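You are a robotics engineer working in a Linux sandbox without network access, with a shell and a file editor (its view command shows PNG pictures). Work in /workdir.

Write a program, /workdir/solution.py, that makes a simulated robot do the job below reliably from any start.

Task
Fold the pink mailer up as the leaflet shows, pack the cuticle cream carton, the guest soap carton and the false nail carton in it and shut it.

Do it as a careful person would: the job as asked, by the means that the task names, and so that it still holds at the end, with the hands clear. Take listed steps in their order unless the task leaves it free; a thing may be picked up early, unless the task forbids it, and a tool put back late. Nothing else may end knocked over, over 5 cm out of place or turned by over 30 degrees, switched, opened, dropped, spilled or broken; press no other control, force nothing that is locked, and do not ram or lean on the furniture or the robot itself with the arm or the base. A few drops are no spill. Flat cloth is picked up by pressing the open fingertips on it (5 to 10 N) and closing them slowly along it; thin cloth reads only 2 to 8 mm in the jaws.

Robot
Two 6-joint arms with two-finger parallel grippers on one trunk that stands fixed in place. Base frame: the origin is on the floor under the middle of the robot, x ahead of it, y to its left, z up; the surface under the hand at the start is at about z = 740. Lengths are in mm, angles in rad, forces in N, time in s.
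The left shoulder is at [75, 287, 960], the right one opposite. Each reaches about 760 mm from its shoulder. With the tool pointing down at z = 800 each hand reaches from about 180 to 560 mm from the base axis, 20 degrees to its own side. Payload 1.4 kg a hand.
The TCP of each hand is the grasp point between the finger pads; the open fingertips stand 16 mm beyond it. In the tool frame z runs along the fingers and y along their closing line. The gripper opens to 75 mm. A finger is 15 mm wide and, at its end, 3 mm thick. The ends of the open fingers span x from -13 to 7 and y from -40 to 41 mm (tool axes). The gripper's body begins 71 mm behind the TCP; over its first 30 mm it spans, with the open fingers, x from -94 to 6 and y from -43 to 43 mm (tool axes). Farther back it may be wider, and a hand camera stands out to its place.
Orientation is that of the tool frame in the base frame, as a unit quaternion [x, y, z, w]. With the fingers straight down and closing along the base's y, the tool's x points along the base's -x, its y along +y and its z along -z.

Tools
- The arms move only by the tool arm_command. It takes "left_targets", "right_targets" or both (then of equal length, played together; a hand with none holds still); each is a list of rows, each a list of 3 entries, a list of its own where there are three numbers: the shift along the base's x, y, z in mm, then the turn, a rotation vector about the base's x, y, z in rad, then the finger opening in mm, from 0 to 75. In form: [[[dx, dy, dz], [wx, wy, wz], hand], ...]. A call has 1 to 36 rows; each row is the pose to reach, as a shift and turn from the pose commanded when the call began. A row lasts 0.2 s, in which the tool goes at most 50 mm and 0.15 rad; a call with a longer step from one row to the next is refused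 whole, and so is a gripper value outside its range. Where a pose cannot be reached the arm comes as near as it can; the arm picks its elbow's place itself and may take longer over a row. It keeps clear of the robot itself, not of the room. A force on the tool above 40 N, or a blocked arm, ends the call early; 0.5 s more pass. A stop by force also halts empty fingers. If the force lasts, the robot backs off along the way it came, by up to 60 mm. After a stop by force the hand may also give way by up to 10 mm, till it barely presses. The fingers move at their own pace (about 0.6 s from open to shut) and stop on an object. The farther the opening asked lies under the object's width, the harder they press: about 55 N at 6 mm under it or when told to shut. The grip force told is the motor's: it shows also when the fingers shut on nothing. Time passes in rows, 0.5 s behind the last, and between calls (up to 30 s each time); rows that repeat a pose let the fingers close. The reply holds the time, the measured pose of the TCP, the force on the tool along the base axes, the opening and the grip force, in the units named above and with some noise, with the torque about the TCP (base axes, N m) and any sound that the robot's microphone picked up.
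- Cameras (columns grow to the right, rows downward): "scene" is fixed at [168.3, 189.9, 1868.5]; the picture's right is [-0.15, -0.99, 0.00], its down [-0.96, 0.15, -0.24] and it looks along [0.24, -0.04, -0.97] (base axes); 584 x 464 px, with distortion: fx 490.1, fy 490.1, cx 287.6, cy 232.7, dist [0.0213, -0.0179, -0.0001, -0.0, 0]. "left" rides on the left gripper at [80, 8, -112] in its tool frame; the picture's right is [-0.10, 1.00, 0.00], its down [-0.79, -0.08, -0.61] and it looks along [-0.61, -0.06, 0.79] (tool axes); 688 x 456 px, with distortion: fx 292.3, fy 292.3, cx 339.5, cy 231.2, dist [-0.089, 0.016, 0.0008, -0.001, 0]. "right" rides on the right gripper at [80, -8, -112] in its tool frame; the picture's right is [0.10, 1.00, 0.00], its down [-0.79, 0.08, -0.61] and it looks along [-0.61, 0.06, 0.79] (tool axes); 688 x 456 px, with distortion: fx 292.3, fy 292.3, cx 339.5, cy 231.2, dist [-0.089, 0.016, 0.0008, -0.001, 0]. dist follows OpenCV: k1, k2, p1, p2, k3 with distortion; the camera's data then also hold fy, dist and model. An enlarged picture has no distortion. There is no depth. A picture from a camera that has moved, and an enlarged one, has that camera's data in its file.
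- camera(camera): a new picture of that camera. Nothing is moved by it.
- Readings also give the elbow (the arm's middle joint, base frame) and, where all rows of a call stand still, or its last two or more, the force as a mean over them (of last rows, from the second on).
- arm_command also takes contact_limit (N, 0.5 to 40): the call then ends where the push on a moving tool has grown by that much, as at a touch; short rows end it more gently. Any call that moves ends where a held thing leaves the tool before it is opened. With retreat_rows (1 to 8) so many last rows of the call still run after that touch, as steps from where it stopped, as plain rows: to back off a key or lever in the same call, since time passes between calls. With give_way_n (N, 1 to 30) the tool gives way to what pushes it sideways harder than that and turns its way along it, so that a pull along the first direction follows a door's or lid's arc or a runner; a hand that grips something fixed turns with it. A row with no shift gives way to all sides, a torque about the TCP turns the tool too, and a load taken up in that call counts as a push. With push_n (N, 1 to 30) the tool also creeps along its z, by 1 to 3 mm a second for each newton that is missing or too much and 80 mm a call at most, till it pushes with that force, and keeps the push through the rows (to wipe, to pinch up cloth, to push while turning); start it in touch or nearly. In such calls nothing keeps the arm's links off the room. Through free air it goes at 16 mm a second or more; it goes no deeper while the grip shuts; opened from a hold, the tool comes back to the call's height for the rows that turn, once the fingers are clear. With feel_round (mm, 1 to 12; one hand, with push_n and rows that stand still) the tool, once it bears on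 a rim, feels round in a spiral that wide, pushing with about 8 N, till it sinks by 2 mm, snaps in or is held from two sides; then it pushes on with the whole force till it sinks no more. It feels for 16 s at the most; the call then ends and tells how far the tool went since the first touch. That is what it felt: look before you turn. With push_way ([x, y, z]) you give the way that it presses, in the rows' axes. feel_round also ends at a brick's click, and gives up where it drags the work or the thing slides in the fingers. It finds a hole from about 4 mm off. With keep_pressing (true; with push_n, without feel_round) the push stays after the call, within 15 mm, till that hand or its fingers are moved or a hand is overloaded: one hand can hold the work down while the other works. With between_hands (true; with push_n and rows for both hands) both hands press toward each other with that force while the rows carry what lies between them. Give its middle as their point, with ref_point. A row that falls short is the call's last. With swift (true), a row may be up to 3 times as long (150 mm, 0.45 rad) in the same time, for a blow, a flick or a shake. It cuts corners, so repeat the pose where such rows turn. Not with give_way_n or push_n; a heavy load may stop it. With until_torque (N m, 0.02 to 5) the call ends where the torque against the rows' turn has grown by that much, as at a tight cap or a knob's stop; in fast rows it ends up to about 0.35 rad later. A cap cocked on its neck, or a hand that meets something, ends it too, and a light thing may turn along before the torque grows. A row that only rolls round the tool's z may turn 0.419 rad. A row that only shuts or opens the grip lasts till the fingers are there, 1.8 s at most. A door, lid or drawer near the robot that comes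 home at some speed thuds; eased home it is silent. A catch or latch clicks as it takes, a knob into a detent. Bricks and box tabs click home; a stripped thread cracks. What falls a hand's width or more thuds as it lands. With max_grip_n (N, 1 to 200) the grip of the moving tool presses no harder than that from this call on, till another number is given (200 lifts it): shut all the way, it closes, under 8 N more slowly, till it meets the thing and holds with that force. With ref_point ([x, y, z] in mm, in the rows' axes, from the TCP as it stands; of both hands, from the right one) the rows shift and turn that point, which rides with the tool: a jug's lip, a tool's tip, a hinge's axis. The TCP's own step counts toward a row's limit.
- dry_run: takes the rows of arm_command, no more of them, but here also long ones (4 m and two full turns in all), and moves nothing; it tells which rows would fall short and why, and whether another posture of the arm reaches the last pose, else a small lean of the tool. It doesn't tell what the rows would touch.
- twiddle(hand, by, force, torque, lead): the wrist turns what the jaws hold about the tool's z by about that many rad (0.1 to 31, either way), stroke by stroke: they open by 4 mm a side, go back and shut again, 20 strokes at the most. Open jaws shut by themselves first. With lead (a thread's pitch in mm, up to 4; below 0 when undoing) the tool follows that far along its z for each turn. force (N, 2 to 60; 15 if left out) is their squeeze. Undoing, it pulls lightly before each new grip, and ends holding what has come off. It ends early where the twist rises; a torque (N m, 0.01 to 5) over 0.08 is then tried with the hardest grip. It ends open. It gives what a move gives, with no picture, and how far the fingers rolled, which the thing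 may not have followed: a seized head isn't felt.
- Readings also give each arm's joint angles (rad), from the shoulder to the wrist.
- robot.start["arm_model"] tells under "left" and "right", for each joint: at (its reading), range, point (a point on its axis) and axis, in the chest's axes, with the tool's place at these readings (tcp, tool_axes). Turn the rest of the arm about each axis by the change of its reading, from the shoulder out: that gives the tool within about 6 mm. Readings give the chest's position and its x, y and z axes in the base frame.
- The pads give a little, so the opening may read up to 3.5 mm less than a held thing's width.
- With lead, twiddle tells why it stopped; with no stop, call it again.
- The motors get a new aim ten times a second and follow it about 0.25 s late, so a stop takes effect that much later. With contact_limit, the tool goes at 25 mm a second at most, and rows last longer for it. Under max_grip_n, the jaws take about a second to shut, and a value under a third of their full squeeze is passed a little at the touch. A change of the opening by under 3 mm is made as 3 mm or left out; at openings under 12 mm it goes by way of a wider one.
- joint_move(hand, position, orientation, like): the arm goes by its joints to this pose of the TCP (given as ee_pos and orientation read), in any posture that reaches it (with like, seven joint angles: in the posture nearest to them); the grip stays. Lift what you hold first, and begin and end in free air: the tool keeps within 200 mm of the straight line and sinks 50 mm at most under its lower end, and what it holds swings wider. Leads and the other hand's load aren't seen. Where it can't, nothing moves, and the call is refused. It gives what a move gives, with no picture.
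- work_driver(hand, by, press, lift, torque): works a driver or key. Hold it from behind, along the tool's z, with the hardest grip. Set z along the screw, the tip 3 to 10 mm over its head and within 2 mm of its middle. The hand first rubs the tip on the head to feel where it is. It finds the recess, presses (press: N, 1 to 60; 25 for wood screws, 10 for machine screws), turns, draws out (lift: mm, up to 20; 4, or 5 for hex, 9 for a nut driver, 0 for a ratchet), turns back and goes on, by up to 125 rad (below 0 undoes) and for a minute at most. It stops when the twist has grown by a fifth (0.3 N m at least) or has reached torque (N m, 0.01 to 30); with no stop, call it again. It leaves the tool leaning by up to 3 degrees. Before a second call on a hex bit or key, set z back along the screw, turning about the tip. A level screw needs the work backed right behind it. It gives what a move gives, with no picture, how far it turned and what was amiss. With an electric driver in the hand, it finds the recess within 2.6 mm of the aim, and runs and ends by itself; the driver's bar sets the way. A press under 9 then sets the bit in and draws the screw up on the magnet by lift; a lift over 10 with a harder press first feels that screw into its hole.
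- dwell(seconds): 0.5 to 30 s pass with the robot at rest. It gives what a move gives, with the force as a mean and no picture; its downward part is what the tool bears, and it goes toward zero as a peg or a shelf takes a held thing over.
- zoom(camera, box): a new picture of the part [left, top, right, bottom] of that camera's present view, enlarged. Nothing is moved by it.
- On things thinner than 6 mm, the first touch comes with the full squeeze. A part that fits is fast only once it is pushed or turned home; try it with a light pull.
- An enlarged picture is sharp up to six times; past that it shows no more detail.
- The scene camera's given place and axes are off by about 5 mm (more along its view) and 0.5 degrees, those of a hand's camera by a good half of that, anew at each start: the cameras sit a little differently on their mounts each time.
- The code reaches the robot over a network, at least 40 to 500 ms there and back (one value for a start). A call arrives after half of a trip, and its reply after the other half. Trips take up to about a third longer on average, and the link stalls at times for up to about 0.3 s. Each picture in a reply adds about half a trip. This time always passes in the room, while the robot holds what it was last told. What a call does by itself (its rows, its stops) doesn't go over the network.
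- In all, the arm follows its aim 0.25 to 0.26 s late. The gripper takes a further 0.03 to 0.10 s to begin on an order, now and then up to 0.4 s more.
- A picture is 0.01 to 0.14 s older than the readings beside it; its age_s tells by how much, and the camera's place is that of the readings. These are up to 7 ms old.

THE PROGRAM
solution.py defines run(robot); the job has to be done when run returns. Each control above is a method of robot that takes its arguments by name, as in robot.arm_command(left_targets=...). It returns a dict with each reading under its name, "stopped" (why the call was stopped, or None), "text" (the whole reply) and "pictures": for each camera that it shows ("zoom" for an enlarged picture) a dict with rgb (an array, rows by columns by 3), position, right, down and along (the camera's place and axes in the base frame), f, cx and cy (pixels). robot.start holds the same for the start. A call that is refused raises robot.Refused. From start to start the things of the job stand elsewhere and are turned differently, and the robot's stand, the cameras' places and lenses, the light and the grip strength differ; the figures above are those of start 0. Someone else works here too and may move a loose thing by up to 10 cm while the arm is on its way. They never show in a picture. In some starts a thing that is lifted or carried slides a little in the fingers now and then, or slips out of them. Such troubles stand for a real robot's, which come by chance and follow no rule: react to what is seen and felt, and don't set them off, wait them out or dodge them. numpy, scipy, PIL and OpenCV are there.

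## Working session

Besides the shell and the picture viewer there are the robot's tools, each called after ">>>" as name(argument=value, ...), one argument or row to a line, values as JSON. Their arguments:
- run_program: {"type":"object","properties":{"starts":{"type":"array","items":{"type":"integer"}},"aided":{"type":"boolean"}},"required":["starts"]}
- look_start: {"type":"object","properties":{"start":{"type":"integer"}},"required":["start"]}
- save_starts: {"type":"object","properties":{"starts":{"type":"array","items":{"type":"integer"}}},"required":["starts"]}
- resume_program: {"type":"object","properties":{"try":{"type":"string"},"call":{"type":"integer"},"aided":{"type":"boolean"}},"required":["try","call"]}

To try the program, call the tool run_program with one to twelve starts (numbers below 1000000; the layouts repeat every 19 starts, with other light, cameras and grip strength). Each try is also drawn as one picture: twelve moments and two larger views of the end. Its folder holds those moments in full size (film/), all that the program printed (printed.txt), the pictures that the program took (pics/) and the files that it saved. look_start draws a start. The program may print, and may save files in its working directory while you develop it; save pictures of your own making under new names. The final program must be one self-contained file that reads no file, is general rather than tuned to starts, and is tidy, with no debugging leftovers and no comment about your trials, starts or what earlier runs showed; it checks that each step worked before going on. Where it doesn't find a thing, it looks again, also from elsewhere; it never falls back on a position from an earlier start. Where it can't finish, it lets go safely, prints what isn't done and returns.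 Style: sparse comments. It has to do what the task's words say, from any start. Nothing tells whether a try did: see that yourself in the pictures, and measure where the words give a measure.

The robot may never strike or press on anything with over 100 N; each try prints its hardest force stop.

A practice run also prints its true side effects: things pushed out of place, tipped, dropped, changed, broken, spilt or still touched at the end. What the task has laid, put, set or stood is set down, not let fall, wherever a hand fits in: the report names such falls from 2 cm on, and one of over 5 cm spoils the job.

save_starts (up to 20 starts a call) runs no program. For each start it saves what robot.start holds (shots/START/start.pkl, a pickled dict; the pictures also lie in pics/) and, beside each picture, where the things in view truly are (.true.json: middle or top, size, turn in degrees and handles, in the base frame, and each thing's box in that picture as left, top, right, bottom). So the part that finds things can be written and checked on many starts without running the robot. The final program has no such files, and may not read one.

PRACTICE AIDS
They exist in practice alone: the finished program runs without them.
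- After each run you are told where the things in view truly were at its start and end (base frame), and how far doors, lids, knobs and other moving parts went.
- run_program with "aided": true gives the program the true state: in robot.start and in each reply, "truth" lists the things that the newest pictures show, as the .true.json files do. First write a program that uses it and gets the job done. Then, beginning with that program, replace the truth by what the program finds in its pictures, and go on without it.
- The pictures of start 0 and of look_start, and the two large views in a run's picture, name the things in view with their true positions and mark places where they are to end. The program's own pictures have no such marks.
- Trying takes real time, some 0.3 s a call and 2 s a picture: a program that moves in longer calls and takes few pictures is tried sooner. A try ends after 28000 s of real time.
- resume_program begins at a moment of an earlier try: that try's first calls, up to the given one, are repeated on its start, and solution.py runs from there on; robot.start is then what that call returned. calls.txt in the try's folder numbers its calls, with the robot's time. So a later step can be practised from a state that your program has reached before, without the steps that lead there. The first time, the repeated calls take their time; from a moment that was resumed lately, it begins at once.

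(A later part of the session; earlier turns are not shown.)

>>> run_program(
  starts=[8,31,33,37,1,29,32,5],
  aided=true,
)

```text
start 8: the program ran to its end; ended at 1669 s after 1067 calls; force stops 1, the hardest at 42 N; side effects: none; picture: runs/100_start8/film.png
truly, at the start (base frame, mm): pink mailer middle [336.0, 212.0, 741.0], turned -100.0 degrees; cuticle cream carton middle [249.0, -123.0, 753.0], turned -97.0 degrees; pink mailer top [340.0, 211.0, 743.0], turned -100.0 degrees; guest soap carton middle [309.0, -131.0, 752.0], turned -97.0 degrees; false nail carton middle [370.0, -139.0, 752.0], turned -97.0 degrees; gift tray middle [309.0, -131.0, 746.0], turned -97.0 degrees; pink mailer right inner wall middle [304.0, 26.0, 741.0], turned to -0.0 degrees (shut 90.0, open 0.0); pink mailer front wall middle [254.0, 226.0, 741.0], turned to 0.0 degrees (shut 90.0, open 0.0); pink mailer right wall top middle [309.0, 59.0, 741.0], turned to -0.0 degrees (shut 90.0, open 0.0); pink mailer right front ear middle [237.0, 120.0, 741.0], turned to -0.0 degrees (shut 90.0, open 0.0); pink mailer right outer wall middle [315.0, 94.0, 741.0], turned to -0.0 degrees (shut 90.0, open 0.0); pink mailer left front ear middle [274.0, 332.0, 741.0], turned to -0.0 degrees (shut 90.0, open 0.0); pink mailer back wall middle [418.0, 198.0, 741.0], turned to -0.0 degrees (shut 90.0, open 0.0); pink mailer right back ear middle [398.0, 92.0, 741.0], turned to 0.0 degrees (shut 90.0, open 0.0); pink mailer left outer wall middle [356.0, 330.0, 741.0], turned to -0.0 degrees (shut 90.0, open 0.0); pink mailer left wall top middle [362.0, 365.0, 741.0], turned to -0.0 degrees (shut 90.0, open 0.0)
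truly, at the end (base frame, mm): pink mailer middle [349.0, 155.0, 741.0], turned -98.0 degrees; cuticle cream carton middle [384.0, 152.0, 752.0], turned -96.0 degrees; pink mailer top [353.0, 154.0, 743.0], turned -98.0 degrees; guest soap carton middle [343.0, 158.0, 751.0], turned -99.0 degrees; false nail carton middle [343.0, 157.0, 768.0], turned -100.0 degrees; folded purple t-shirt middle [356.0, -462.0, 769.0], turned -89.0 degrees; folded purple t-shirt middle [362.0, -458.0, 749.0], turned -91.0 degrees; gift tray middle [309.0, -131.0, 746.0], turned -97.0 degrees; pink mailer left wall top middle [361.0, 239.0, 804.0], turned to 93.4 degrees (shut 90.0, open 0.0); pink mailer left front ear middle [334.0, 243.0, 771.0], turned to 89.5 degrees (shut 90.0, open 0.0); pink mailer left lid wing middle [426.0, 244.0, 853.0], turned to 0.8 degrees (shut 90.0, open 0.0); pink mailer left outer wall middle [362.0, 242.0, 773.0], turned to 89.6 degrees (shut 90.0, open 0.0); pink mailer left inner wall middle [361.0, 235.0, 773.0], turned to 86.0 degrees (shut 90.0, open 0.0)
truly, parts that move: pink mailer right inner wall turns from 90 (shut) to 0 (open) degrees: -0 at the start, -0 to 110.7 on the way, 84.7 at the end; pink mailer front wall turns from 90 (shut) to 0 (open) degrees: 0 at the start, 0 to 150.8 on the way, 91.2 at the end; pink mailer right wall top turns from 90 (shut) to 0 (open) degrees: -0 at the start, -0.3 to 99.6 on the way, 94.6 at the end; pink mailer right front ear turns from 90 (shut) to 0 (open) degrees: -0 at the start, -35.8 to 164.7 on the way, 89.5 at the end; pink mailer right outer wall turns from 90 (shut) to 0 (open) degrees: -0 at the start, -0.2 to 90.4 on the way, 89.6 at the end; pink mailer left front ear turns from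 90 (shut) to 0 (open) degrees: -0 at the start, -35.8 to 163.9 on the way, 89.5 at the end; pink mailer back wall turns from 90 (shut) to 0 (open) degrees: -0 at the start, -0.2 to 154.6 on the way, 89.6 at the end; pink mailer right back ear turns from 90 (shut) to 0 (open) degrees: 0 at the start, -45 to 165.7 on the way, 89.4 at the end
Trying again: left hand out of reach, approached as far as the arm can: row 1 (row 1: joint 4 at its end (1 is at the shoulder); short by 6.0 mm and 0.017 rad).
Trying again: left hand out of reach, approached as far as the arm can: row 1 (row 1: joint 4 at its end (1 is at the shoulder); short by 6.0 mm and 0.017 rad).
Trying again: left hand out of reach, approached as far as the arm can: row 1 (row 1: joint 4 at its end (1 is at the shoulder); short by 6.0 mm and 0.035 rad).
Trying again: left hand out of reach, approached as far as the arm can: row 1 (row 1: joint 4 at its end (1 is at the shoulder); short by 3.0 mm and 0.017 rad).
Trying again: left hand out of reach, approached as far as the arm can: row 1 (row 1: joint 4 at its end (1 is at the shoulder); short by 4.0 mm and 0.017 rad).
Trying again: left hand out of reach, approached as far as the arm can: row 1 (row 1: joint 4 at its end (1 is at the shoulder); short by 5.0 mm and 0.035 rad).
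Stopped: fold wing has failed six times. Not done: folding the wings and shutting the lid.

start 31: the program ran to its end; ended at 1674 s after 985 calls; force stops 0; side effects: none; picture: runs/100_start31/film.png
truly, at the start (base frame, mm): pink mailer middle [391.0, 178.0, 741.0], turned -92.0 degrees; cuticle cream carton middle [335.0, -192.0, 753.0], turned -124.0 degrees; pink mailer top [395.0, 178.0, 743.0], turned -92.0 degrees; guest soap carton middle [385.0, -225.0, 752.0], turned -124.0 degrees; false nail carton middle [437.0, -260.0, 752.0], turned -124.0 degrees; pink mailer right front ear middle [305.0, 74.0, 741.0], turned to -0.0 degrees (shut 90.0, open 0.0); gift tray middle [385.0, -225.0, 746.0], turned -124.0 degrees; pink mailer front wall middle [308.0, 182.0, 741.0], turned to 0.0 degrees (shut 90.0, open 0.0); pink mailer right outer wall middle [386.0, 58.0, 741.0], turned to -0.0 degrees (shut 90.0, open 0.0); pink mailer right wall top middle [384.0, 24.0, 741.0], turned to -0.0 degrees (shut 90.0, open 0.0); pink mailer right inner wall middle [383.0, -10.0, 741.0], turned to -0.0 degrees (shut 90.0, open 0.0); pink mailer right back ear middle [468.0, 67.0, 741.0], turned to 0.0 degrees (shut 90.0, open 0.0); pink mailer left front ear middle [314.0, 289.0, 741.0], turned to -0.0 degrees (shut 90.0, open 0.0); pink mailer back wall middle [474.0, 175.0, 741.0], turned to -0.0 degrees (shut 90.0, open 0.0); pink mailer left outer wall middle [396.0, 298.0, 741.0], turned to -0.0 degrees (shut 90.0, open 0.0); pink mailer left wall top middle [397.0, 333.0, 741.0], turned to -0.0 degrees (shut 90.0, open 0.0)
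truly, at the end (base frame, mm): pink mailer middle [350.0, 155.0, 741.0], turned -100.0 degrees; cuticle cream carton middle [386.0, 149.0, 752.0], turned -100.0 degrees; pink mailer top [354.0, 154.0, 743.0], turned -100.0 degrees; guest soap carton middle [346.0, 153.0, 751.0], turned -100.0 degrees; false nail carton middle [344.0, 153.0, 768.0], turned -100.0 degrees; folded purple t-shirt middle [456.0, -562.0, 769.0], turned -89.0 degrees; folded purple t-shirt middle [462.0, -558.0, 749.0], turned -91.0 degrees; gift tray middle [385.0, -225.0, 746.0], turned -124.0 degrees; pink mailer left wall top middle [364.0, 239.0, 804.0], turned to 93.1 degrees (shut 90.0, open 0.0); pink mailer left outer wall middle [365.0, 242.0, 773.0], turned to 89.6 degrees (shut 90.0, open 0.0); pink mailer left inner wall middle [364.0, 235.0, 773.0], turned to 86.2 degrees (shut 90.0, open 0.0); pink mailer left lid wing middle [364.0, 229.0, 779.0], turned to 94.2 degrees (shut 90.0, open 0.0)
truly, parts that move: pink mailer right front ear turns from 90 (shut) to 0 (open) degrees: -0 at the start, -75.2 to 164 on the way, 89.4 at the end; pink mailer front wall turns from 90 (shut) to 0 (open) degrees: 0 at the start, 0 to 162.9 on the way, 89.3 at the end; pink mailer right outer wall turns from 90 (shut) to 0 (open) degrees: -0 at the start, -0.3 to 90.5 on the way, 89.6 at the end; pink mailer right wall top turns from 90 (shut) to 0 (open) degrees: -0 at the start, -2.4 to 99.4 on the way, 94.7 at the end; pink mailer right inner wall turns from 90 (shut) to 0 (open) degrees: -0 at the start, -0.2 to 110.4 on the way, 84.7 at the end; pink mailer right back ear turns from 90 (shut) to 0 (open) degrees: 0 at the start, -69.4 to 170.5 on the way, 89.5 at the end; pink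 mailer left front ear turns from 90 (shut) to 0 (open) degrees: -0 at the start, -75.2 to 171.2 on the way, 89.6 at the end; pink mailer back wall turns from 90 (shut) to 0 (open) degrees: -0 at the start, -0.7 to 161.6 on the way, 91.1 at the end
Trying again: the guest soap carton has slipped out.

start 33: the program ran to its end; ended at 1845 s after 953 calls; force stops 0; side effects: none; picture: runs/100_start33/film.png
truly, at the start (base frame, mm): pink mailer middle [307.0, 283.0, 741.0], turned -99.0 degrees; cuticle cream carton middle [293.0, -170.0, 753.0], turned -46.0 degrees; pink mailer top [311.0, 282.0, 743.0], turned -99.0 degrees; guest soap carton middle [336.0, -128.0, 752.0], turned -46.0 degrees; false nail carton middle [381.0, -85.0, 752.0], turned -46.0 degrees; pink mailer front wall middle [226.0, 296.0, 741.0], turned to 0.0 degrees (shut 90.0, open 0.0); pink mailer right outer wall middle [288.0, 164.0, 741.0], turned to -0.0 degrees (shut 90.0, open 0.0); pink mailer back wall middle [390.0, 269.0, 741.0], turned to -0.0 degrees (shut 90.0, open 0.0); pink mailer right front ear middle [210.0, 190.0, 741.0], turned to -0.0 degrees (shut 90.0, open 0.0); pink mailer right back ear middle [370.0, 163.0, 741.0], turned to 0.0 degrees (shut 90.0, open 0.0); pink mailer right wall top middle [282.0, 130.0, 741.0], turned to -0.0 degrees (shut 90.0, open 0.0); pink mailer left outer wall middle [327.0, 401.0, 741.0], turned to -0.0 degrees (shut 90.0, open 0.0); pink mailer right inner wall middle [277.0, 96.0, 741.0], turned to -0.0 degrees (shut 90.0, open 0.0); pink mailer left front ear middle [245.0, 402.0, 741.0], turned to -0.0 degrees (shut 90.0, open 0.0); pink mailer left back ear middle [405.0, 375.0, 741.0], turned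 to 0.0 degrees (shut 90.0, open 0.0); pink mailer lid middle [470.0, 256.0, 741.0], turned to -0.0 degrees (shut 90.0, open 0.0)
truly, at the end (base frame, mm): pink mailer middle [353.0, 142.0, 741.0], turned -99.0 degrees; cuticle cream carton middle [388.0, 136.0, 752.0], turned -99.0 degrees; pink mailer top [357.0, 142.0, 743.0], turned -99.0 degrees; guest soap carton middle [350.0, 141.0, 751.0], turned -99.0 degrees; false nail carton middle [349.0, 142.0, 768.0], turned -99.0 degrees; folded purple t-shirt middle [356.0, -462.0, 769.0], turned -89.0 degrees; folded purple t-shirt middle [362.0, -458.0, 749.0], turned -91.0 degrees; gift tray middle [336.0, -128.0, 746.0], turned -46.0 degrees; pink mailer left wall top middle [367.0, 226.0, 804.0], turned to 93.2 degrees (shut 90.0, open 0.0); pink mailer left outer wall middle [368.0, 230.0, 773.0], turned to 89.6 degrees (shut 90.0, open 0.0)
truly, parts that move: pink mailer front wall turns from 90 (shut) to 0 (open) degrees: 0 at the start, 0 to 163 on the way, 89.3 at the end; pink mailer right outer wall turns from 90 (shut) to 0 (open) degrees: -0 at the start, -0.2 to 90.4 on the way, 89.6 at the end; pink mailer back wall turns from 90 (shut) to 0 (open) degrees: -0 at the start, -0.1 to 162.7 on the way, 91.1 at the end; pink mailer right front ear turns from 90 (shut) to 0 (open) degrees: -0 at the start, -75.7 to 164.3 on the way, 89.4 at the end; pink mailer right back ear turns from 90 (shut) to 0 (open) degrees: 0 at the start, -75.1 to 172 on the way, 89.5 at the end; pink mailer right wall top turns from 90 (shut) to 0 (open) degrees: -0 at the start, -0.6 to 99.4 on the way, 94.6 at the end; pink mailer left outer wall turns from 90 (shut) to 0 (open) degrees: -0 at the start, -0.1 to 90.4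 on the way, 89.6 at the end; pink mailer right inner wall turns from 90 (shut) to 0 (open) degrees: -0 at the start, -0 to 109.9 on the way, 84.7 at the end
Trying again: the guest soap carton has slipped out.

start 37: the program ran to its end; ended at 1744 s after 1174 calls; force stops 1, the hardest at 48 N; side effects: none; picture: runs/100_start37/film.png
truly, at the start (base frame, mm): pink mailer middle [365.0, 193.0, 741.0], turned -61.0 degrees; cuticle cream carton middle [364.0, -79.0, 753.0], turned 92.0 degrees; pink mailer top [368.0, 195.0, 743.0], turned -61.0 degrees; guest soap carton middle [304.0, -81.0, 752.0], turned 92.0 degrees; false nail carton middle [242.0, -83.0, 752.0], turned 92.0 degrees; gift tray middle [304.0, -81.0, 746.0], turned 92.0 degrees; pink mailer front wall middle [292.0, 154.0, 741.0], turned to 0.0 degrees (shut 90.0, open 0.0); pink mailer right front ear middle [344.0, 60.0, 741.0], turned to -0.0 degrees (shut 90.0, open 0.0); pink mailer left front ear middle [241.0, 249.0, 741.0], turned to -0.0 degrees (shut 90.0, open 0.0); pink mailer left outer wall middle [307.0, 299.0, 741.0], turned to -0.0 degrees (shut 90.0, open 0.0); pink mailer right outer wall middle [422.0, 88.0, 741.0], turned to -0.0 degrees (shut 90.0, open 0.0); pink mailer back wall middle [438.0, 233.0, 741.0], turned to -0.0 degrees (shut 90.0, open 0.0); pink mailer left wall top middle [291.0, 329.0, 741.0], turned to -0.0 degrees (shut 90.0, open 0.0); pink mailer right wall top middle [438.0, 57.0, 741.0], turned to -0.0 degrees (shut 90.0, open 0.0); pink mailer right inner wall middle [455.0, 27.0, 741.0], turned to -0.0 degrees (shut 90.0, open 0.0); pink mailer left back ear middle [385.0, 327.0, 741.0], turned to 0.0 degrees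 (shut 90.0, open 0.0)
truly, at the end (base frame, mm): pink mailer middle [346.0, 154.0, 741.0], turned -98.0 degrees; cuticle cream carton middle [380.0, 152.0, 752.0], turned 86.0 degrees; pink mailer top [350.0, 153.0, 743.0], turned -98.0 degrees; guest soap carton middle [341.0, 152.0, 751.0], turned 82.0 degrees; false nail carton middle [340.0, 152.0, 768.0], turned 81.0 degrees; folded purple t-shirt middle [406.0, -412.0, 769.0], turned -89.0 degrees; folded purple t-shirt middle [412.0, -408.0, 749.0], turned -91.0 degrees; gift tray middle [304.0, -82.0, 746.0], turned 92.0 degrees; pink mailer left wall top middle [358.0, 238.0, 804.0], turned to 93.6 degrees (shut 90.0, open 0.0); pink mailer left outer wall middle [359.0, 241.0, 773.0], turned to 89.6 degrees (shut 90.0, open 0.0); pink mailer left inner wall middle [358.0, 234.0, 773.0], turned to 85.7 degrees (shut 90.0, open 0.0); pink mailer left lid wing middle [359.0, 230.0, 779.0], turned to 89.2 degrees (shut 90.0, open 0.0)
truly, parts that move: pink mailer front wall turns from 90 (shut) to 0 (open) degrees: 0 at the start, 0 to 150.5 on the way, 89.3 at the end; pink mailer right front ear turns from 90 (shut) to 0 (open) degrees: -0 at the start, -34.2 to 165.5 on the way, 89.4 at the end; pink mailer left front ear turns from 90 (shut) to 0 (open) degrees: -0 at the start, -34.2 to 162.6 on the way, 89.4 at the end; pink mailer left outer wall turns from 90 (shut) to 0 (open) degrees: -0 at the start, -0.1 to 90.9 on the way, 89.6 at the end; pink mailer right outer wall turns from 90 (shut) to 0 (open) degrees: -0 at the start, -0.2 to 90.4 on the way, 89.6 at the end; pink mailer back wall turns from 90 (shut) to 0 (open) degrees: -0 at the start, -0.2 to 157 on the way, 91.1 at the end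; pink mailer left wall top turns from 90 (shut) to 0 (open) degrees: -0 at the start, -0.4 to 95.4 on the way, 93.6 at the end; pink mailer right wall top turns from 90 (shut) to 0 (open) degrees: -0 at the start, -0.2 to 99.5 on the way, 94.6 at the end

start 1: the program ran to its end; ended at 1874 s after 1104 calls; force stops 0; side effects: none; picture: runs/100_start1/film.png
truly, at the start (base frame, mm): pink mailer middle [401.0, 115.0, 741.0], turned -65.0 degrees; cuticle cream carton middle [411.0, -260.0, 753.0], turned 120.0 degrees; pink mailer top [405.0, 117.0, 743.0], turned -65.0 degrees; guest soap carton middle [359.0, -290.0, 752.0], turned 120.0 degrees; false nail carton middle [305.0, -320.0, 752.0], turned 120.0 degrees; pink mailer front wall middle [326.0, 81.0, 741.0], turned to 0.0 degrees (shut 90.0, open 0.0); pink mailer right front ear middle [372.0, -17.0, 741.0], turned to -0.0 degrees (shut 90.0, open 0.0); pink mailer left front ear middle [282.0, 179.0, 741.0], turned to -0.0 degrees (shut 90.0, open 0.0); gift tray middle [359.0, -290.0, 746.0], turned 120.0 degrees; pink mailer right outer wall middle [451.0, 6.0, 741.0], turned to -0.0 degrees (shut 90.0, open 0.0); pink mailer right wall top middle [466.0, -25.0, 741.0], turned to -0.0 degrees (shut 90.0, open 0.0); pink mailer left outer wall middle [351.0, 224.0, 741.0], turned to -0.0 degrees (shut 90.0, open 0.0); pink mailer right inner wall middle [480.0, -56.0, 741.0], turned to -0.0 degrees (shut 90.0, open 0.0); pink mailer left wall top middle [336.0, 256.0, 741.0], turned to -0.0 degrees (shut 90.0, open 0.0); pink mailer back wall middle [477.0, 150.0, 741.0], turned to -0.0 degrees (shut 90.0, open 0.0); pink mailer right back ear middle [520.0, 52.0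, 741.0], turned to 0.0 degrees (shut 90.0, open 0.0)
truly, at the end (base frame, mm): pink mailer middle [346.0, 140.0, 741.0], turned -98.0 degrees; cuticle cream carton middle [379.0, 135.0, 752.0], turned 83.0 degrees; pink mailer top [349.0, 139.0, 743.0], turned -98.0 degrees; guest soap carton middle [341.0, 140.0, 751.0], turned -98.0 degrees; false nail carton middle [340.0, 138.0, 768.0], turned -98.0 degrees; gift tray middle [359.0, -290.0, 746.0], turned 120.0 degrees; folded purple t-shirt middle [456.0, -612.0, 769.0], turned -89.0 degrees; folded purple t-shirt middle [462.0, -608.0, 749.0], turned -91.0 degrees; pink mailer left wall top middle [358.0, 224.0, 804.0], turned to 93.7 degrees (shut 90.0, open 0.0); pink mailer left outer wall middle [358.0, 228.0, 773.0], turned to 89.6 degrees (shut 90.0, open 0.0); pink mailer left inner wall middle [357.0, 220.0, 773.0], turned to 85.6 degrees (shut 90.0, open 0.0); pink mailer left lid wing middle [358.0, 214.0, 779.0], turned to 94.0 degrees (shut 90.0, open 0.0)
truly, parts that move: pink mailer front wall turns from 90 (shut) to 0 (open) degrees: 0 at the start, 0 to 161.9 on the way, 89.2 at the end; pink mailer right front ear turns from 90 (shut) to 0 (open) degrees: -0 at the start, -70 to 163.5 on the way, 89.5 at the end; pink mailer left front ear turns from 90 (shut) to 0 (open) degrees: -0 at the start, -70 to 166.6 on the way, 89.4 at the end; pink mailer right outer wall turns from 90 (shut) to 0 (open) degrees: -0 at the start, -0.1 to 90.4 on the way, 89.6 at the end; pink mailer right wall top turns from 90 (shut) to 0 (open) degrees: -0 at the start, -1 to 99.5 on the way, 94.6 at the end; pink mailer left outer wall turns from 90 (shut) to 0 (open) degrees: -0 at the start, -0.1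 to 90.4 on the way, 89.6 at the end; pink mailer right inner wall turns from 90 (shut) to 0 (open) degrees: -0 at the start, -0 to 110 on the way, 84.7 at the end; pink mailer left wall top turns from 90 (shut) to 0 (open) degrees: -0 at the start, -3.6 to 99.3 on the way, 93.7 at the end

start 29: the program ran to its end; ended at 739 s after 462 calls; force stops 1, the hardest at 44 N; side effects: none; picture: runs/100_start29/film.png
truly, at the start (base frame, mm): pink mailer middle [415.0, 318.0, 741.0], turned -101.0 degrees; cuticle cream carton middle [513.0, -167.0, 753.0], turned 19.0 degrees; pink mailer top [419.0, 317.0, 743.0], turned -101.0 degrees; guest soap carton middle [493.0, -111.0, 752.0], turned 19.0 degrees; false nail carton middle [473.0, -52.0, 752.0], turned 19.0 degrees; pink mailer right front ear middle [314.0, 228.0, 741.0], turned to -0.0 degrees (shut 90.0, open 0.0); folded purple t-shirt middle [456.0, -462.0, 769.0], turned -89.0 degrees; pink mailer front wall middle [334.0, 334.0, 741.0], turned to 0.0 degrees (shut 90.0, open 0.0); folded purple t-shirt middle [462.0, -458.0, 749.0], turned -91.0 degrees; pink mailer right outer wall middle [392.0, 200.0, 741.0], turned to -0.0 degrees (shut 90.0, open 0.0); pink mailer right wall top middle [385.0, 166.0, 741.0], turned to -0.0 degrees (shut 90.0, open 0.0); pink mailer right inner wall middle [379.0, 132.0, 741.0], turned to -0.0 degrees (shut 90.0, open 0.0); pink mailer left front ear middle [356.0, 439.0, 741.0], turned to -0.0 degrees (shut 90.0, open 0.0); pink mailer right back ear middle [475.0, 196.0, 741.0], turned to 0.0 degrees (shut 90.0, open 0.0); pink mailer back wall middle [497.0, 302.0, 741.0], turned to -0.0 degrees (shut 90.0, open 0.0); pink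 mailer left outer wall middle [438.0, 435.0, 741.0], turned to -0.0 degrees (shut 90.0, open 0.0)
truly, at the end (base frame, mm): pink mailer middle [368.0, 268.0, 741.0], turned -109.0 degrees; cuticle cream carton middle [513.0, -167.0, 753.0], turned 19.0 degrees; pink mailer top [371.0, 267.0, 743.0], turned -109.0 degrees; guest soap carton middle [493.0, -111.0, 752.0], turned 19.0 degrees; false nail carton middle [473.0, -52.0, 752.0], turned 19.0 degrees; folded purple t-shirt middle [456.0, -462.0, 769.0], turned -89.0 degrees; folded purple t-shirt middle [462.0, -458.0, 749.0], turned -91.0 degrees; pink mailer left inner wall middle [429.0, 447.0, 742.0], turned to -0.0 degrees (shut 90.0, open 0.0); pink mailer left front ear middle [364.0, 361.0, 774.0], turned to 86.7 degrees (shut 90.0, open 0.0); pink mailer left wall top middle [418.0, 415.0, 742.0], turned to -0.0 degrees (shut 90.0, open 0.0); pink mailer left outer wall middle [406.0, 382.0, 742.0], turned to 0.2 degrees (shut 90.0, open 0.0); pink mailer left lid wing middle [467.0, 340.0, 853.0], turned to 1.4 degrees (shut 90.0, open 0.0); pink mailer front wall middle [315.0, 286.0, 772.0], turned to 81.9 degrees (shut 90.0, open 0.0); pink mailer left back ear middle [428.0, 339.0, 775.0], turned to 84.7 degrees (shut 90.0, open 0.0); pink mailer tuck flap middle [448.0, 241.0, 929.0], turned to 0.0 degrees (shut 90.0, open 0.0); pink mailer lid middle [435.0, 245.0, 853.0], turned to -0.0 degrees (shut 90.0, open 0.0)
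truly, parts that move: pink mailer right front ear turns from 90 (shut) to 0 (open) degrees: -0 at the start, -15.4 to -0 on the way, -4.6 at the end; pink mailer front wall turns from 90 (shut) to 0 (open) degrees: 0 at the start, 0 to 143.8 on the way, 81.9 at the end; pink mailer right outer wall turns from 90 (shut) to 0 (open) degrees: -0 at the start, -0.5 to 1.2 on the way, 0 at the end; pink mailer right wall top turns from 90 (shut) to 0 (open) degrees: -0 at the start, -0.3 to 0.1 on the way, 0.1 at the end; pink mailer right inner wall turns from 90 (shut) to 0 (open) degrees: -0 at the start, -0 to 0.3 on the way, 0.2 at the end; pink mailer left front ear turns from 90 (shut) to 0 (open) degrees: -0 at the start, -15.4 to 159.5 on the way, 86.7 at the end; pink mailer right back ear turns from 90 (shut) to 0 (open) degrees: 0 at the start, -67.2 to 0.3 on the way, -38.4 at the end; pink mailer back wall turns from 90 (shut) to 0 (open) degrees: -0 at the start, -0.1 to 161.3 on the way, 79.8 at the end
Stopped: right front has failed six times. Not done: folding the left side; folding the right side; packing the cuticle cream carton; packing the guest soap carton; packing the false nail carton; folding the wings and shutting the lid.

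start 32: the program ran to its end; ended at 1683 s after 1122 calls; force stops 2, the hardest at 56 N; side effects: none; picture: runs/100_start32/film.png
truly, at the start (base frame, mm): pink mailer middle [387.0, 356.0, 741.0], turned -20.0 degrees; cuticle cream carton middle [310.0, -102.0, 753.0], turned -99.0 degrees; pink mailer top [389.0, 360.0, 743.0], turned -20.0 degrees; guest soap carton middle [370.0, -112.0, 752.0], turned -99.0 degrees; false nail carton middle [431.0, -122.0, 752.0], turned -99.0 degrees; folded purple t-shirt middle [456.0, -412.0, 769.0], turned -89.0 degrees; folded purple t-shirt middle [462.0, -408.0, 749.0], turned -91.0 degrees; pink mailer front wall middle [359.0, 279.0, 741.0], turned to 0.0 degrees (shut 90.0, open 0.0); pink mailer left front ear middle [258.0, 317.0, 741.0], turned to -0.0 degrees (shut 90.0, open 0.0); pink mailer right front ear middle [461.0, 243.0, 741.0], turned to -0.0 degrees (shut 90.0, open 0.0); pink mailer left outer wall middle [275.0, 397.0, 741.0], turned to -0.0 degrees (shut 90.0, open 0.0); pink mailer left wall top middle [242.0, 409.0, 741.0], turned to -0.0 degrees (shut 90.0, open 0.0); pink mailer left inner wall middle [210.0, 421.0, 741.0], turned to -0.0 degrees (shut 90.0, open 0.0); pink mailer right outer wall middle [500.0, 316.0, 741.0], turned to -0.0 degrees (shut 90.0, open 0.0); pink mailer back wall middle [416.0, 435.0, 741.0], turned to -0.0 degrees (shut 90.0, open 0.0); pink mailer left back ear middle [314.0, 470.0, 741.0], turned to 0.0 degrees (shut 90.0, open 0.0)
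truly, at the end (base frame, mm): pink mailer middle [349.0, 147.0, 741.0], turned -99.0 degrees; cuticle cream carton middle [384.0, 144.0, 752.0], turned -97.0 degrees; pink mailer top [353.0, 146.0, 743.0], turned -99.0 degrees; guest soap carton middle [344.0, 144.0, 751.0], turned -100.0 degrees; false nail carton middle [343.0, 142.0, 768.0], turned -100.0 degrees; folded purple t-shirt middle [456.0, -412.0, 769.0], turned -89.0 degrees; folded purple t-shirt middle [462.0, -408.0, 749.0], turned -91.0 degrees; gift tray middle [370.0, -112.0, 746.0], turned -99.0 degrees; pink mailer left wall top middle [363.0, 231.0, 804.0], turned to 93.3 degrees (shut 90.0, open 0.0); pink mailer left outer wall middle [364.0, 234.0, 773.0], turned to 89.6 degrees (shut 90.0, open 0.0); pink mailer left inner wall middle [362.0, 227.0, 773.0], turned to 86.1 degrees (shut 90.0, open 0.0); pink mailer left lid wing middle [363.0, 223.0, 779.0], turned to 89.0 degrees (shut 90.0, open 0.0)
truly, parts that move: pink mailer front wall turns from 90 (shut) to 0 (open) degrees: 0 at the start, 0 to 160.6 on the way, 89.3 at the end; pink mailer left front ear turns from 90 (shut) to 0 (open) degrees: -0 at the start, -64.4 to 165 on the way, 89.4 at the end; pink mailer right front ear turns from 90 (shut) to 0 (open) degrees: -0 at the start, -64.4 to 164.6 on the way, 89.4 at the end; pink mailer left outer wall turns from 90 (shut) to 0 (open) degrees: -0 at the start, -0 to 90.5 on the way, 89.6 at the end; pink mailer left wall top turns from 90 (shut) to 0 (open) degrees: -0 at the start, -0.2 to 98 on the way, 93.3 at the end; pink mailer left inner wall turns from 90 (shut) to 0 (open) degrees: -0 at the start, -0 to 111 on the way, 86.1 at the end; pink mailer right outer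 wall turns from 90 (shut) to 0 (open) degrees: -0 at the start, -0.3 to 90.4 on the way, 89.6 at the end; pink mailer back wall turns from 90 (shut) to 0 (open) degrees: -0 at the start, -0.4 to 157 on the way, 91.1 at the end
Trying again: stopped in row 9 (right hand): the force on the tool passed its limit at 43 N (the readings are from after the stop); the commanded pose is now the measured one.
Trying again: the guest soap carton has slipped out.

start 5: the program ran to its end; ended at 1475 s after 929 calls; force stops 0; side effects: none; picture: runs/100_start5/film.png
truly, at the start (base frame, mm): pink mailer middle [423.0, 272.0, 741.0], turned -80.0 degrees; cuticle cream carton middle [436.0, -146.0, 753.0], turned -80.0 degrees; pink mailer top [427.0, 272.0, 743.0], turned -80.0 degrees; guest soap carton middle [495.0, -135.0, 752.0], turned -80.0 degrees; false nail carton middle [556.0, -124.0, 752.0], turned -80.0 degrees; pink mailer front wall middle [342.0, 257.0, 741.0], turned to 0.0 degrees (shut 90.0, open 0.0); pink mailer right front ear middle [362.0, 152.0, 741.0], turned to -0.0 degrees (shut 90.0, open 0.0); pink mailer left front ear middle [324.0, 364.0, 741.0], turned to -0.0 degrees (shut 90.0, open 0.0); folded purple t-shirt middle [456.0, -462.0, 769.0], turned -89.0 degrees; pink mailer right outer wall middle [444.0, 154.0, 741.0], turned to -0.0 degrees (shut 90.0, open 0.0); folded purple t-shirt middle [462.0, -458.0, 749.0], turned -91.0 degrees; pink mailer left outer wall middle [402.0, 390.0, 741.0], turned to -0.0 degrees (shut 90.0, open 0.0); pink mailer right wall top middle [450.0, 119.0, 741.0], turned to -0.0 degrees (shut 90.0, open 0.0); pink mailer back wall middle [505.0, 286.0, 741.0], turned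 to -0.0 degrees (shut 90.0, open 0.0); pink mailer left wall top middle [396.0, 424.0, 741.0], turned to -0.0 degrees (shut 90.0, open 0.0); pink mailer right inner wall middle [456.0, 86.0, 741.0], turned to -0.0 degrees (shut 90.0, open 0.0)
truly, at the end (base frame, mm): pink mailer middle [353.0, 136.0, 741.0], turned -100.0 degrees; cuticle cream carton middle [388.0, 137.0, 752.0], turned -98.0 degrees; pink mailer top [357.0, 136.0, 743.0], turned -100.0 degrees; guest soap carton middle [348.0, 133.0, 751.0], turned -101.0 degrees; false nail carton middle [347.0, 135.0, 768.0], turned -100.0 degrees; folded purple t-shirt middle [456.0, -462.0, 769.0], turned -89.0 degrees; folded purple t-shirt middle [462.0, -458.0, 749.0], turned -91.0 degrees; gift tray middle [495.0, -135.0, 746.0], turned -80.0 degrees; pink mailer left wall top middle [368.0, 220.0, 804.0], turned to 92.5 degrees (shut 90.0, open 0.0); pink mailer left outer wall middle [369.0, 224.0, 773.0], turned to 89.6 degrees (shut 90.0, open 0.0); pink mailer left inner wall middle [367.0, 217.0, 774.0], turned to 86.9 degrees (shut 90.0, open 0.0); pink mailer left lid wing middle [368.0, 210.0, 779.0], turned to 93.8 degrees (shut 90.0, open 0.0)
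truly, parts that move: pink mailer front wall turns from 90 (shut) to 0 (open) degrees: 0 at the start, 0 to 162.3 on the way, 89.3 at the end; pink mailer right front ear turns from 90 (shut) to 0 (open) degrees: -0 at the start, -71.8 to 163.7 on the way, 89.4 at the end; pink mailer left front ear turns from 90 (shut) to 0 (open) degrees: -0 at the start, -71.8 to 159.3 on the way, 89.4 at the end; pink mailer right outer wall turns from 90 (shut) to 0 (open) degrees: -0 at the start, -0.1 to 90.4 on the way, 89.6 at the end; pink mailer left outer wall turns from 90 (shut) to 0 (open) degrees: -0 at the start, -0 to 90.4 on the way, 89.6 at the end; pink mailer right wall top turns from 90 (shut) to 0 (open) degrees: -0 at the start, -0.3 to 99.5 on the way, 94.7 at the end; pink mailer back wall turns from 90 (shut) to 0 (open) degrees: -0 at the start, -0 to 156.1 on the way, 91.1 at the end; pink mailer left wall top turns from 90 (shut) to 0 (open) degrees: -0 at the start, -3.2 to 99.3 on the way, 92.5 at the end
```

```bash
cd /workdir; W=200 python3 dev/sum.py 100; grep -h "cal left\|lid tip" runs/100*/log.txt | cut -c1-140
```

```text
100_start1 t=1874 shut lid=92 flap=88 wingL=94 wingR=90 innerL=86 innerR=85 g(33,-0,12) o(-5,-1,11) p(-6,-3,28) right_frontx1 right_backx1 lock_side_1x3 peel_side_-1x2 raise_side_-1x4 REJ 0 clicks 2
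     [485] roll_side<lock_side stopped in row 4 (left hand): the held thing left the tool; the comman
     [831] roll_side<lock_side stopped in row 4 (right hand): the held thing left the tool; the comma
100_start5 t=1475 shut lid=91 flap=88 wingL=94 wingR=89 innerL=87 innerR=85 g(34,7,12) o(-4,-4,11) p(-6,-2,28) right_frontx1 right_backx1 peel_side_-1x2 REJ 0 clicks 2
100_start8 t=1669 fold_wing_1 lid=-12 flap=55 wingL=1 wingR=87 innerL=86 innerR=85 g(35,2,12) o(-6,2,11) p(-6,1,28) peel_frontx2 tip_floorx3 right_backx1 fold_wing_1x7 REJ 0 clicks 2
     [353] overbend<force_front stopped in row 2 (left hand): the force on the tool passed its limit a
     [693] roll_side<lock_side stopped in row 4 (right hand): the held thing left the tool; the comma
     [885] settle<approach left hand out of reach: row 1 (row 1: joint 4 at its end (1 is at the shoulder); short by 6.0 mm and 0.017 rad)
     [885] PRINT Trying again: left hand out of reach: row 1 (row 1: joint 4 at its end (1 is at the shoulder); short by 6.0 mm and 0.017 rad).
     [886] back_out<clear left hand out of reach: row 1 (row 1: joint 4 at its end (1 is at the shoulder); short by 6.0 mm and 0.017 rad)
     [918] settle<approach left hand out of reach: row 1 (row 1: joint 4 at its end (1 is at the shoulder); short by 6.0 mm and 0.017 rad)
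     [918] PRINT Trying again: left hand out of reach: row 1 (row 1: joint 4 at its end (1 is at the shoulder); short by 6.0 mm and 0.017 rad).
     [919] back_out<clear left hand out of reach: row 1 (row 1: joint 4 at its end (1 is at the shoulder); short by 5.0 mm and 0.017 rad)
     [951] settle<approach left hand out of reach: row 1 (row 1: joint 4 at its end (1 is at the shoulder); short by 6.0 mm and 0.035 rad)
     [951] PRINT Trying again: left hand out of reach: row 1 (row 1: joint 4 at its end (1 is at the shoulder); short by 6.0 mm and 0.035 rad).
     [952] back_out<clear left hand out of reach: row 1 (row 1: joint 4 at its end (1 is at the shoulder); short by 5.0 mm and 0.017 rad)
     [984] settle<approach left hand out of reach: row 1 (row 1: joint 4 at its end (1 is at the shoulder); short by 3.0 mm and 0.017 rad)
     [984] PRINT Trying again: left hand out of reach: row 1 (row 1: joint 4 at its end (1 is at the shoulder); short by 3.0 mm and 0.017 rad).
     [985] back_out<clear left hand out of reach: row 1 (row 1: joint 4 at its end (1 is at the shoulder); short by 7.0 mm and 0.035 rad)
     [1017] settle<approach left hand out of reach: row 1 (row 1: joint 4 at its end (1 is at the shoulder); short by 4.0 mm and 0.017 rad)
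     [1017] PRINT Trying again: left hand out of reach: row 1 (row 1: joint 4 at its end (1 is at the shoulder); short by 4.0 mm and 0.017 rad).
     [1018] back_out<clear left hand out of reach: row 1 (row 1: joint 4 at its end (1 is at the shoulder); short by 7.0 mm and 0.017 rad)
     [1051] settle<approach left hand out of reach: row 1 (row 1: joint 4 at its end (1 is at the shoulder); short by 5.0 mm and 0.035 rad)
     [1051] PRINT Trying again: left hand out of reach: row 1 (row 1: joint 4 at its end (1 is at the shoulder); short by 5.0 mm and 0.035 rad).
     [1052] back_out<clear left hand out of reach: row 1 (row 1: joint 4 at its end (1 is at the shoulder); short by 5.0 mm and 0.035 rad)
     [1065] PRINT Stopped: fold wing has failed six times. Not done: folding the wings and shutting the lid.
100_start29 t=739 right_front lid=-0 flap=0 wingL=1 wingR=0 innerL=-0 innerR=0 right_frontx7 REJ 0 clicks 0
     [270] overbend<force_front stopped in row 2 (left hand): the force on the tool passed its limit a
     [458] PRINT Stopped: right front has failed six times. Not done: folding the left side; folding the right side; packing the cuticle cream carton; packing the guest soap carton; packing the false nail 
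100_start31 t=1674 shut lid=91 flap=88 wingL=94 wingR=89 innerL=86 innerR=85 g(36,0,12) o(-4,-3,11) p(-6,-3,28) peel_frontx2 right_backx1 peel_side_-1x2 pack_1x2 REJ 0 clicks 2
     [464] roll_side<lock_side stopped in row 4 (left hand): the held thing left the tool; the comman
     [769] go<pack stopped in row 1 (right hand): the held thing left the tool; the comma
     [780] PRINT Trying again: the guest soap carton has slipped out.
100_start32 t=1683 shut lid=91 flap=88 wingL=89 wingR=89 innerL=86 innerR=85 g(35,3,12) o(-4,-4,11) p(-5,-6,28) tip_floorx2 right_frontx1 right_backx1 raise_side_-1x2 lock_side_-1x2 pack_1x2 REJ 0 clicks 2
     [569] roll_side<lock_side stopped in row 4 (left hand): the held thing left the tool; the comman
     [779] seat_side<lock_side stopped in row 9 (right hand): the force on the tool passed its limit 
     [780] PRINT Trying again: stopped in row 9 (right hand): the force on the tool passed its limit at 43 N 
     [781] back_out<clear stopped in row 4 (right hand): the force on the tool passed its limit 
     [903] go<pack stopped in row 1 (right hand): the held thing left the tool; the comma
     [914] PRINT Trying again: the guest soap carton has slipped out.
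100_start33 t=1845 shut lid=91 flap=88 wingL=94 wingR=89 innerL=86 innerR=85 g(36,-0,12) o(-3,-1,11) p(-4,-1,28) right_backx1 pack_1x2 REJ 1 clicks 2
     [477] roll_side<lock_side stopped in row 4 (left hand): the held thing left the tool; the comman
     [656] roll_side<lock_side stopped in row 4 (right hand): the held thing left the tool; the comma
     [750] pick<pack stopped in row 2 (right hand): the held thing left the tool; the comma
     [760] PRINT Trying again: the guest soap carton has slipped out.
100_start37 t=1743 shut lid=91 flap=88 wingL=89 wingR=89 innerL=86 innerR=85 g(34,3,12) o(-5,-3,11) p(-6,-3,28) peel_frontx2 tip_floorx2 right_frontx1 right_backx1 peel_side_1x4 peel_side_-1x3 REJ 0 clicks 2
     [411] overbend<force_front stopped in row 2 (left hand): the force on the tool passed its limit a
     [914] roll_side<lock_side stopped in row 4 (right hand): the held thing left the tool; the comma
[162]   cal left [-0.3  0.1  0.4  4.1 -1.1  2.3] [18.9  2.9 -4.1] stretch -12.0 1.4
[1095]   lid tip [-19.8 -13.7  63.8]
[145]   cal left [-0.   0.1  1.1  1.   0.2  1.6] [ 5.5  1.5 -0.9] stretch -9.0 1.8
[126]   cal left [ 0.2 -0.1  0.8 -2.  -0.6  1. ] [-8.5  7.9  2.1] stretch -5.0 1.7
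[970]   lid tip [-17.8 -11.2  63.4]
[211]   cal left [-0.1  0.4  0.6 -0.3 -1.1 -3.6] [ 4.6 -3.2 -0.6] stretch -8.0 1.3
[1110]   lid tip [-16.  -11.4  64.7]
[122]   cal left [ 0.2 -0.2  1.7 -4.5 -2.1  0.6] [-10.5  -9.1   3. ] stretch -6.0 1.9
[938]   lid tip [-16.  -11.7  62.8]
[197]   cal left [ 0.4  1.1  0.8  3.9 -1.4 -1.1] [35.   4.9 -2.9] stretch -19.0 1.5
[1162]   lid tip [-15.5  -9.   63.5]
[143]   cal left [-0.3  0.5  1.  -0.4  1.5 -4.3] [-6.5 -5.6  0.1] stretch -7.0 1.3
[914]   lid tip [-16.2 -10.8  63.9]
[126]   cal left [-0.  -0.4  0.5  6.1  1.4  0.1] [31.7 -0.3 -6.1] stretch -30.0 2.3
```

```bash
cd /workdir; grep -n "== \|obs\|stopped" runs/100_start29/log.txt | sed -n '/swing_back/,$p' | cut -d: -f2- | cut -c1-200 | head -50
```

```text
[203] == swing_back t=321 cpu=14
[207]   obs r+s 0.74  0.1s [344. 266. -16.] d(-5,1,-0.6)
[222]   obs l+s 0.74  0.0s [344. 266. -16.] d(-5,0,-0.5)
[237]   obs l+s 0.76  0.4s [343. 266. -15.] d(-5,0,-0.2) back=66~0
[237] == force_back t=375 cpu=16
[240]   obs l+s 0.69  0.2s [343. 266. -15.] d(-5,0,-0.2)
[255]   obs l+s 0.83  0.4s [343. 266. -15.] d(-4,0,-0.1) back=95~0 bearL=-40~0 bearR=-40~1/-38
[255] == force_front t=412 cpu=17
[258]   obs l+s 0.76  0.0s [342. 266. -15.] d(-5,0,0.0)
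[270]    overbend<force_front stopped in row 2 (left hand): the force on the tool passed its limit a
[276]   obs l+s 0.76  1.0s [359. 263. -19.] d(-5,0,0.1) front=96~6/82! fearL=-5~1/-4 fearR=-4~2/-4
[279]   obs l+s 0.83  0.1s [360. 263. -19.] d(-4,-0,0.3) front=88~2
[279] == tuck_ear_1_back t=458 cpu=19
[284]   obs r+s 0.75  0.3s [359. 263. -19.] d(-5,-1,0.2) front=80~0/82
[302]   obs l+s 0.77  0.1s [360. 264. -19.] d(-6,-3,0.2) back=84~0/84
[326]   obs l+s 0.84  0.2s [362. 267. -19.] d(-5,-0,-0.3) back=79~0/80 bearL=86~1
[326] == tuck_ear_1_front t=527 cpu=21
[330]   obs l+s 0.90  0.1s [361. 267. -19.] d(-6,-0,-0.2) front=82~1/77!
[353]   obs l+s 0.84  0.2s [362. 267. -19.] d(-5,0,-0.1) front=68~0/68 fearL=88~1/87
[353] == right_front t=571 cpu=22
[357]   obs l+s 0.90  0.1s [361. 267. -19.] d(-6,-1,-0.1)
[370]   obs l+s 0.82  0.1s [362. 267. -19.] d(-5,-1,-0.2) front=82~0/82
[370] == right_front t=597 cpu=23
[374]   obs l+s 0.91  0.1s [361. 267. -19.] d(-6,-1,-0.1)
[387]   obs l+s 0.85  0.1s [362. 267. -19.] d(-5,-1,-0.1)
[387] == right_front t=623 cpu=24
[391]   obs l+s 0.88  0.1s [361. 267. -19.] d(-6,-1,-0.1)
[404]   obs l+s 0.84  0.1s [362. 267. -19.] d(-5,-1,-0.1)
[404] == right_front t=646 cpu=24
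[408]   obs l+s 0.90  0.1s [362. 267. -19.] d(-5,-1,-0.1)
[420]   obs l+s 0.83  0.1s [362. 268. -19.] d(-5,-0,-0.1)
[420] == right_front t=670 cpu=25
[424]   obs l+s 0.93  0.1s [362. 268. -19.] d(-5,-0,-0.0)
[439]   obs l+s 0.82  0.1s [362. 268. -19.] d(-5,-0,-0.1)
[439] == right_front t=695 cpu=26
[443]   obs l+s 0.92  0.1s [362. 268. -19.] d(-5,-0,-0.0)
[458]   obs l+s 0.84  0.1s [362. 268. -19.] d(-5,-0,-0.1)
[458] == right_front t=723 cpu=26
```

```bash
cd /workdir; for r in 100_start29 100_start8 100_start37 100_start5 100_start31 096_start29 096_start37; do echo $r; grep -E "(sweep|overbend)<force_front" runs/$r/trace.txt | tail -8 | cut -c1-135 | sed 's/<force_front l tip//'; done
```

```text
100_start29
[263] sweep [-120.7  -48.8    4.1] err [-2.8 -0.8  1.5] want [0. 0. 0.] F [-1.1  0.5  2.3] g 75.0 
[266] sweep [-111.8  -48.7    2.9] err [ 0.1 -0.7  0.3] want [3.4 0.  0.7] F [-5.4  0.5 -0.3] g 75.0 
[267] sweep [-23.1 -48.3  29.6] err [-11.   -0.3  -4.3] want [ 3.  -0.  -3.8] F [-4.7  1.2  5.2] g 29.0 
[268] overbend [-15.8 -48.3  24.3] err [-7.8 -0.3 -3.8] want [ 4.   0.  -6.9] F [-5.3  2.   7.9] g 29.8 
[269] overbend [-12.7 -48.2  21.6] err [-7.3 -0.2 -1.9] want [  4.9  -0.  -11. ] F [-9.4  1.9 21. ] g 30.2 
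[270] overbend [-11.2 -49.5  20.4] err [-7.6 -1.5  1. ] want [  4.6   0.  -13.2] F [-9.3  3.7 22. ] g 30.6 stopped in
[272] overbend [-63.2 -47.1  48.4] err [-0.6  0.9 -2.9] want [0. 0. 0.] F [-1.6 -0.6  1.3] g 28.8 
100_start8
[345] sweep [-117.4  -48.    13. ] err [-2.4  0.   0.9] want [0. 0. 0.] F [-2.5  0.2  0.8] g 74.9 
[349] sweep [-106.9  -45.8   13.4] err [2.2 2.2 1.3] want [3.4 0.  0.2] F [-4.2  1.8  1.3] g 75.0 
[350] sweep [ -7.8 -46.7  35.7] err [4.3 1.3 1.8] want [ 3.   0.  -3.8] F [-2.7 -0.   7.4] g 28.3 
[351] overbend [ -5.5 -47.9  30.5] err [2.5 0.1 2.3] want [ 4.  -0.  -6.9] F [-10.2   2.7  19.6] g 28.3 
[352] overbend [ -4.7 -48.4  25.1] err [ 0.7 -0.4  1.7] want [  4.9   0.  -11. ] F [-13.2   4.8  28. ] g 28.1 
[353] overbend [ -0.6 -48.4  25.5] err [ 3.  -0.4  6.1] want [  4.6  -0.  -13.2] F [-10.3   2.9  22. ] g 28.2 stopped
[355] overbend [-64.7 -47.7  48.7] err [-2.1  0.3 -2.6] want [0. 0. 0.] F [-2.2 -0.7  1.2] g 28.3 
100_start37
[403] sweep [-116.2  -49.1    8.1] err [ 0.5 -1.1  0.7] want [0. 0. 0.] F [-0.4  0.9  1.7] g 74.9 
[407] sweep [-109.5  -46.2    7.4] err [ 1.1  1.8 -0.1] want [3.4 0.  0.5] F [-5.   1.4  4.1] g 74.9 
[408] sweep [-11.5 -47.4  33.5] err [ 0.6  0.6 -0.5] want [ 3.   0.  -3.8] F [-2.6 -0.6  5.1] g 29.2 
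[409] overbend [ -8.7 -48.2  28.6] err [-0.8 -0.2  0.4] want [ 4.  -0.  -6.9] F [-11.1   3.4  20.3] g 29.2 
[410] overbend [ -7.5 -48.1  24. ] err [-2.1 -0.1  0.5] want [  4.9  -0.  -11. ] F [-13.1   2.7  28.3] g 28.8 
[411] overbend [ -4.4 -48.7  23.5] err [-0.7 -0.7  4.2] want [  4.6  -0.  -13.2] F [-11.4   3.7  24.9] g 28.8 stopped
[413] overbend [-62.8 -47.9  48.5] err [-0.1  0.1 -2.8] want [0. 0. 0.] F [-1.1 -0.9  0.4] g 29.2 
100_start5
[263] sweep [-112.2  -49.2    7.7] err [-1.5 -1.2  0.4] want [ 3.4 -0.   0.5] F [-5.8  0.4  1.1] g 75.0 
[264] sweep [ -8.1 -47.4  36.4] err [4.  0.6 2.5] want [ 3.   0.  -3.8] F [-2.2  0.3  8. ] g 28.2 
[265] overbend [ -5.5 -47.7  31.4] err [2.4 0.3 3.2] want [ 4.   0.  -6.9] F [-12.8   4.   23.2] g 28.2 
[266] overbend [ -4.5 -47.7  25.2] err [0.8 0.3 1.8] want [  4.9  -0.  -11. ] F [-13.9   3.6  31.9] g 28.1 
[267] overbend [ -1.8 -47.6  21. ] err [1.9 0.4 1.7] want [  4.6   0.  -13.2] F [-13.5   2.1  31.5] g 28.1 
[268] overbend [ -0.2 -47.6  17.7] err [2.3 0.4 1.7] want [  3.6  -0.  -13.5] F [-11.7   5.1  30.8] g 28.1 
[269] overbend [  3.  -47.2  15.8] err [4.8 0.8 2.4] want [  2.9  -0.  -13.7] F [-7.   2.3 25.3] g 27.9 
[270] overbend [-59.5 -47.2  52.3] err [3.1 0.8 1. ] want [0. 0. 0.] F [-3.  -0.7  0.4] g 28.3 
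100_start31
[282] sweep [-109.8  -47.3   14.2] err [-0.7  0.7  2.2] want [3.4 0.  0.2] F [-6.5  1.1  0.9] g 75.1 
[283] sweep [ -9.4 -47.1  36.4] err [2.7 0.9 2.4] want [ 3.   0.  -3.8] F [-3.1  0.1  7.1] g 29.0 
[284] overbend [ -6.4 -47.8  30.9] err [1.6 0.2 2.8] want [ 4.   0.  -6.9] F [-12.5   3.5  24. ] g 29.0 
[285] overbend [ -5.3 -47.9  25.5] err [0.1 0.1 2. ] want [  4.9  -0.  -11. ] F [-13.5   5.6  28.2] g 29.0 
[286] overbend [ -3.3 -48.   21.7] err [0.3 0.  2.4] want [  4.6  -0.  -13.2] F [-12.9   2.9  30.5] g 28.7 
[287] overbend [ -0.1 -47.7  18.3] err [2.4 0.3 2.4] want [  3.6  -0.  -13.5] F [-10.5   2.1  26.1] g 28.7 
[288] overbend [  1.4 -48.2  16.1] err [ 3.2 -0.2  2.7] want [  2.9   0.  -13.7] F [-10.    4.   26.5] g 28.7 
[289] overbend [-60.7 -48.1  52.9] err [ 2.  -0.1  1.6] want [0. 0. 0.] F [-1.9 -1.1  0.2] g 29.0 
096_start29
[243] sweep [-110.1  -53.9    6.3] err [1.  1.1 0.7] want [3.4 0.  0.6] F [-5.  -0.4  1.5] g 75.0 
[244] sweep [ -4.8 -53.6  36.5] err [7.3 1.4 2.5] want [ 3.  -0.  -3.8] F [-2.9  2.5  8.7] g 28.3 
[245] overbend [ -1.9 -54.6  31.7] err [6.  0.4 3.6] want [ 4.  -0.  -6.9] F [-7.8  3.6 23.1] g 28.3 
[246] overbend [ -1.6 -54.4  25.9] err [3.8 0.6 2.4] want [  4.9  -0.  -11. ] F [-11.6   4.9  27.8] g 28.3 
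[247] overbend [  0.  -54.6  22.2] err [3.7 0.4 2.8] want [  4.6   0.  -13.2] F [-11.2   5.   28.3] g 28.2 
[248] overbend [  1.3 -54.6  19.3] err [3.8 0.4 3.4] want [  3.6   0.  -13.5] F [-10.5   5.3  30.8] g 28.2 
[249] overbend [  3.  -54.4  16.6] err [4.8 0.6 3.2] want [  2.9   0.  -13.7] F [-6.3  5.5 27.7] g 28.2 
[250] overbend [-59.3 -54.   52.6] err [3.4 1.  1.3] want [0. 0. 0.] F [1.  0.2 0.5] g 28.3 
096_start37
[316] sweep [-111.2  -55.     4.9] err [0.4 0.  1. ] want [3.4 0.  0.7] F [-5.4  0.2  1.4] g 74.9 
[317] sweep [ -5.5 -54.8  37.6] err [6.6 0.2 3.6] want [ 3.   0.  -3.8] F [-1.8 -0.2  6.4] g 28.8 
[318] overbend [ -2.8 -54.9  32.6] err [5.2 0.1 4.5] want [ 4.  -0.  -6.9] F [-5.2  1.6 14.8] g 28.8 
[319] overbend [ -1.3 -55.2  28.9] err [ 4.1 -0.2  5.4] want [  4.9   0.  -11. ] F [-8.5  4.9 22.7] g 28.8 
[320] overbend [ -0.7 -55.3  23.9] err [ 3.  -0.3  4.5] want [  4.6   0.  -13.2] F [-8.8  3.3 26.2] g 28.8 
[321] overbend [  0.4 -55.4  20.7] err [ 2.9 -0.4  4.7] want [  3.6  -0.  -13.5] F [-9.4  3.7 31.3] g 28.8 
[322] overbend [  1.7 -55.3  18.3] err [ 3.5 -0.3  4.9] want [  2.9  -0.  -13.7] F [-8.5  3.7 33.2] g 28.4 
[323] overbend [-62.4 -55.2  52.8] err [ 0.2 -0.2  1.5] want [0. 0. 0.] F [ 2.2 -0.4 -1.8] g 29.2 
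```

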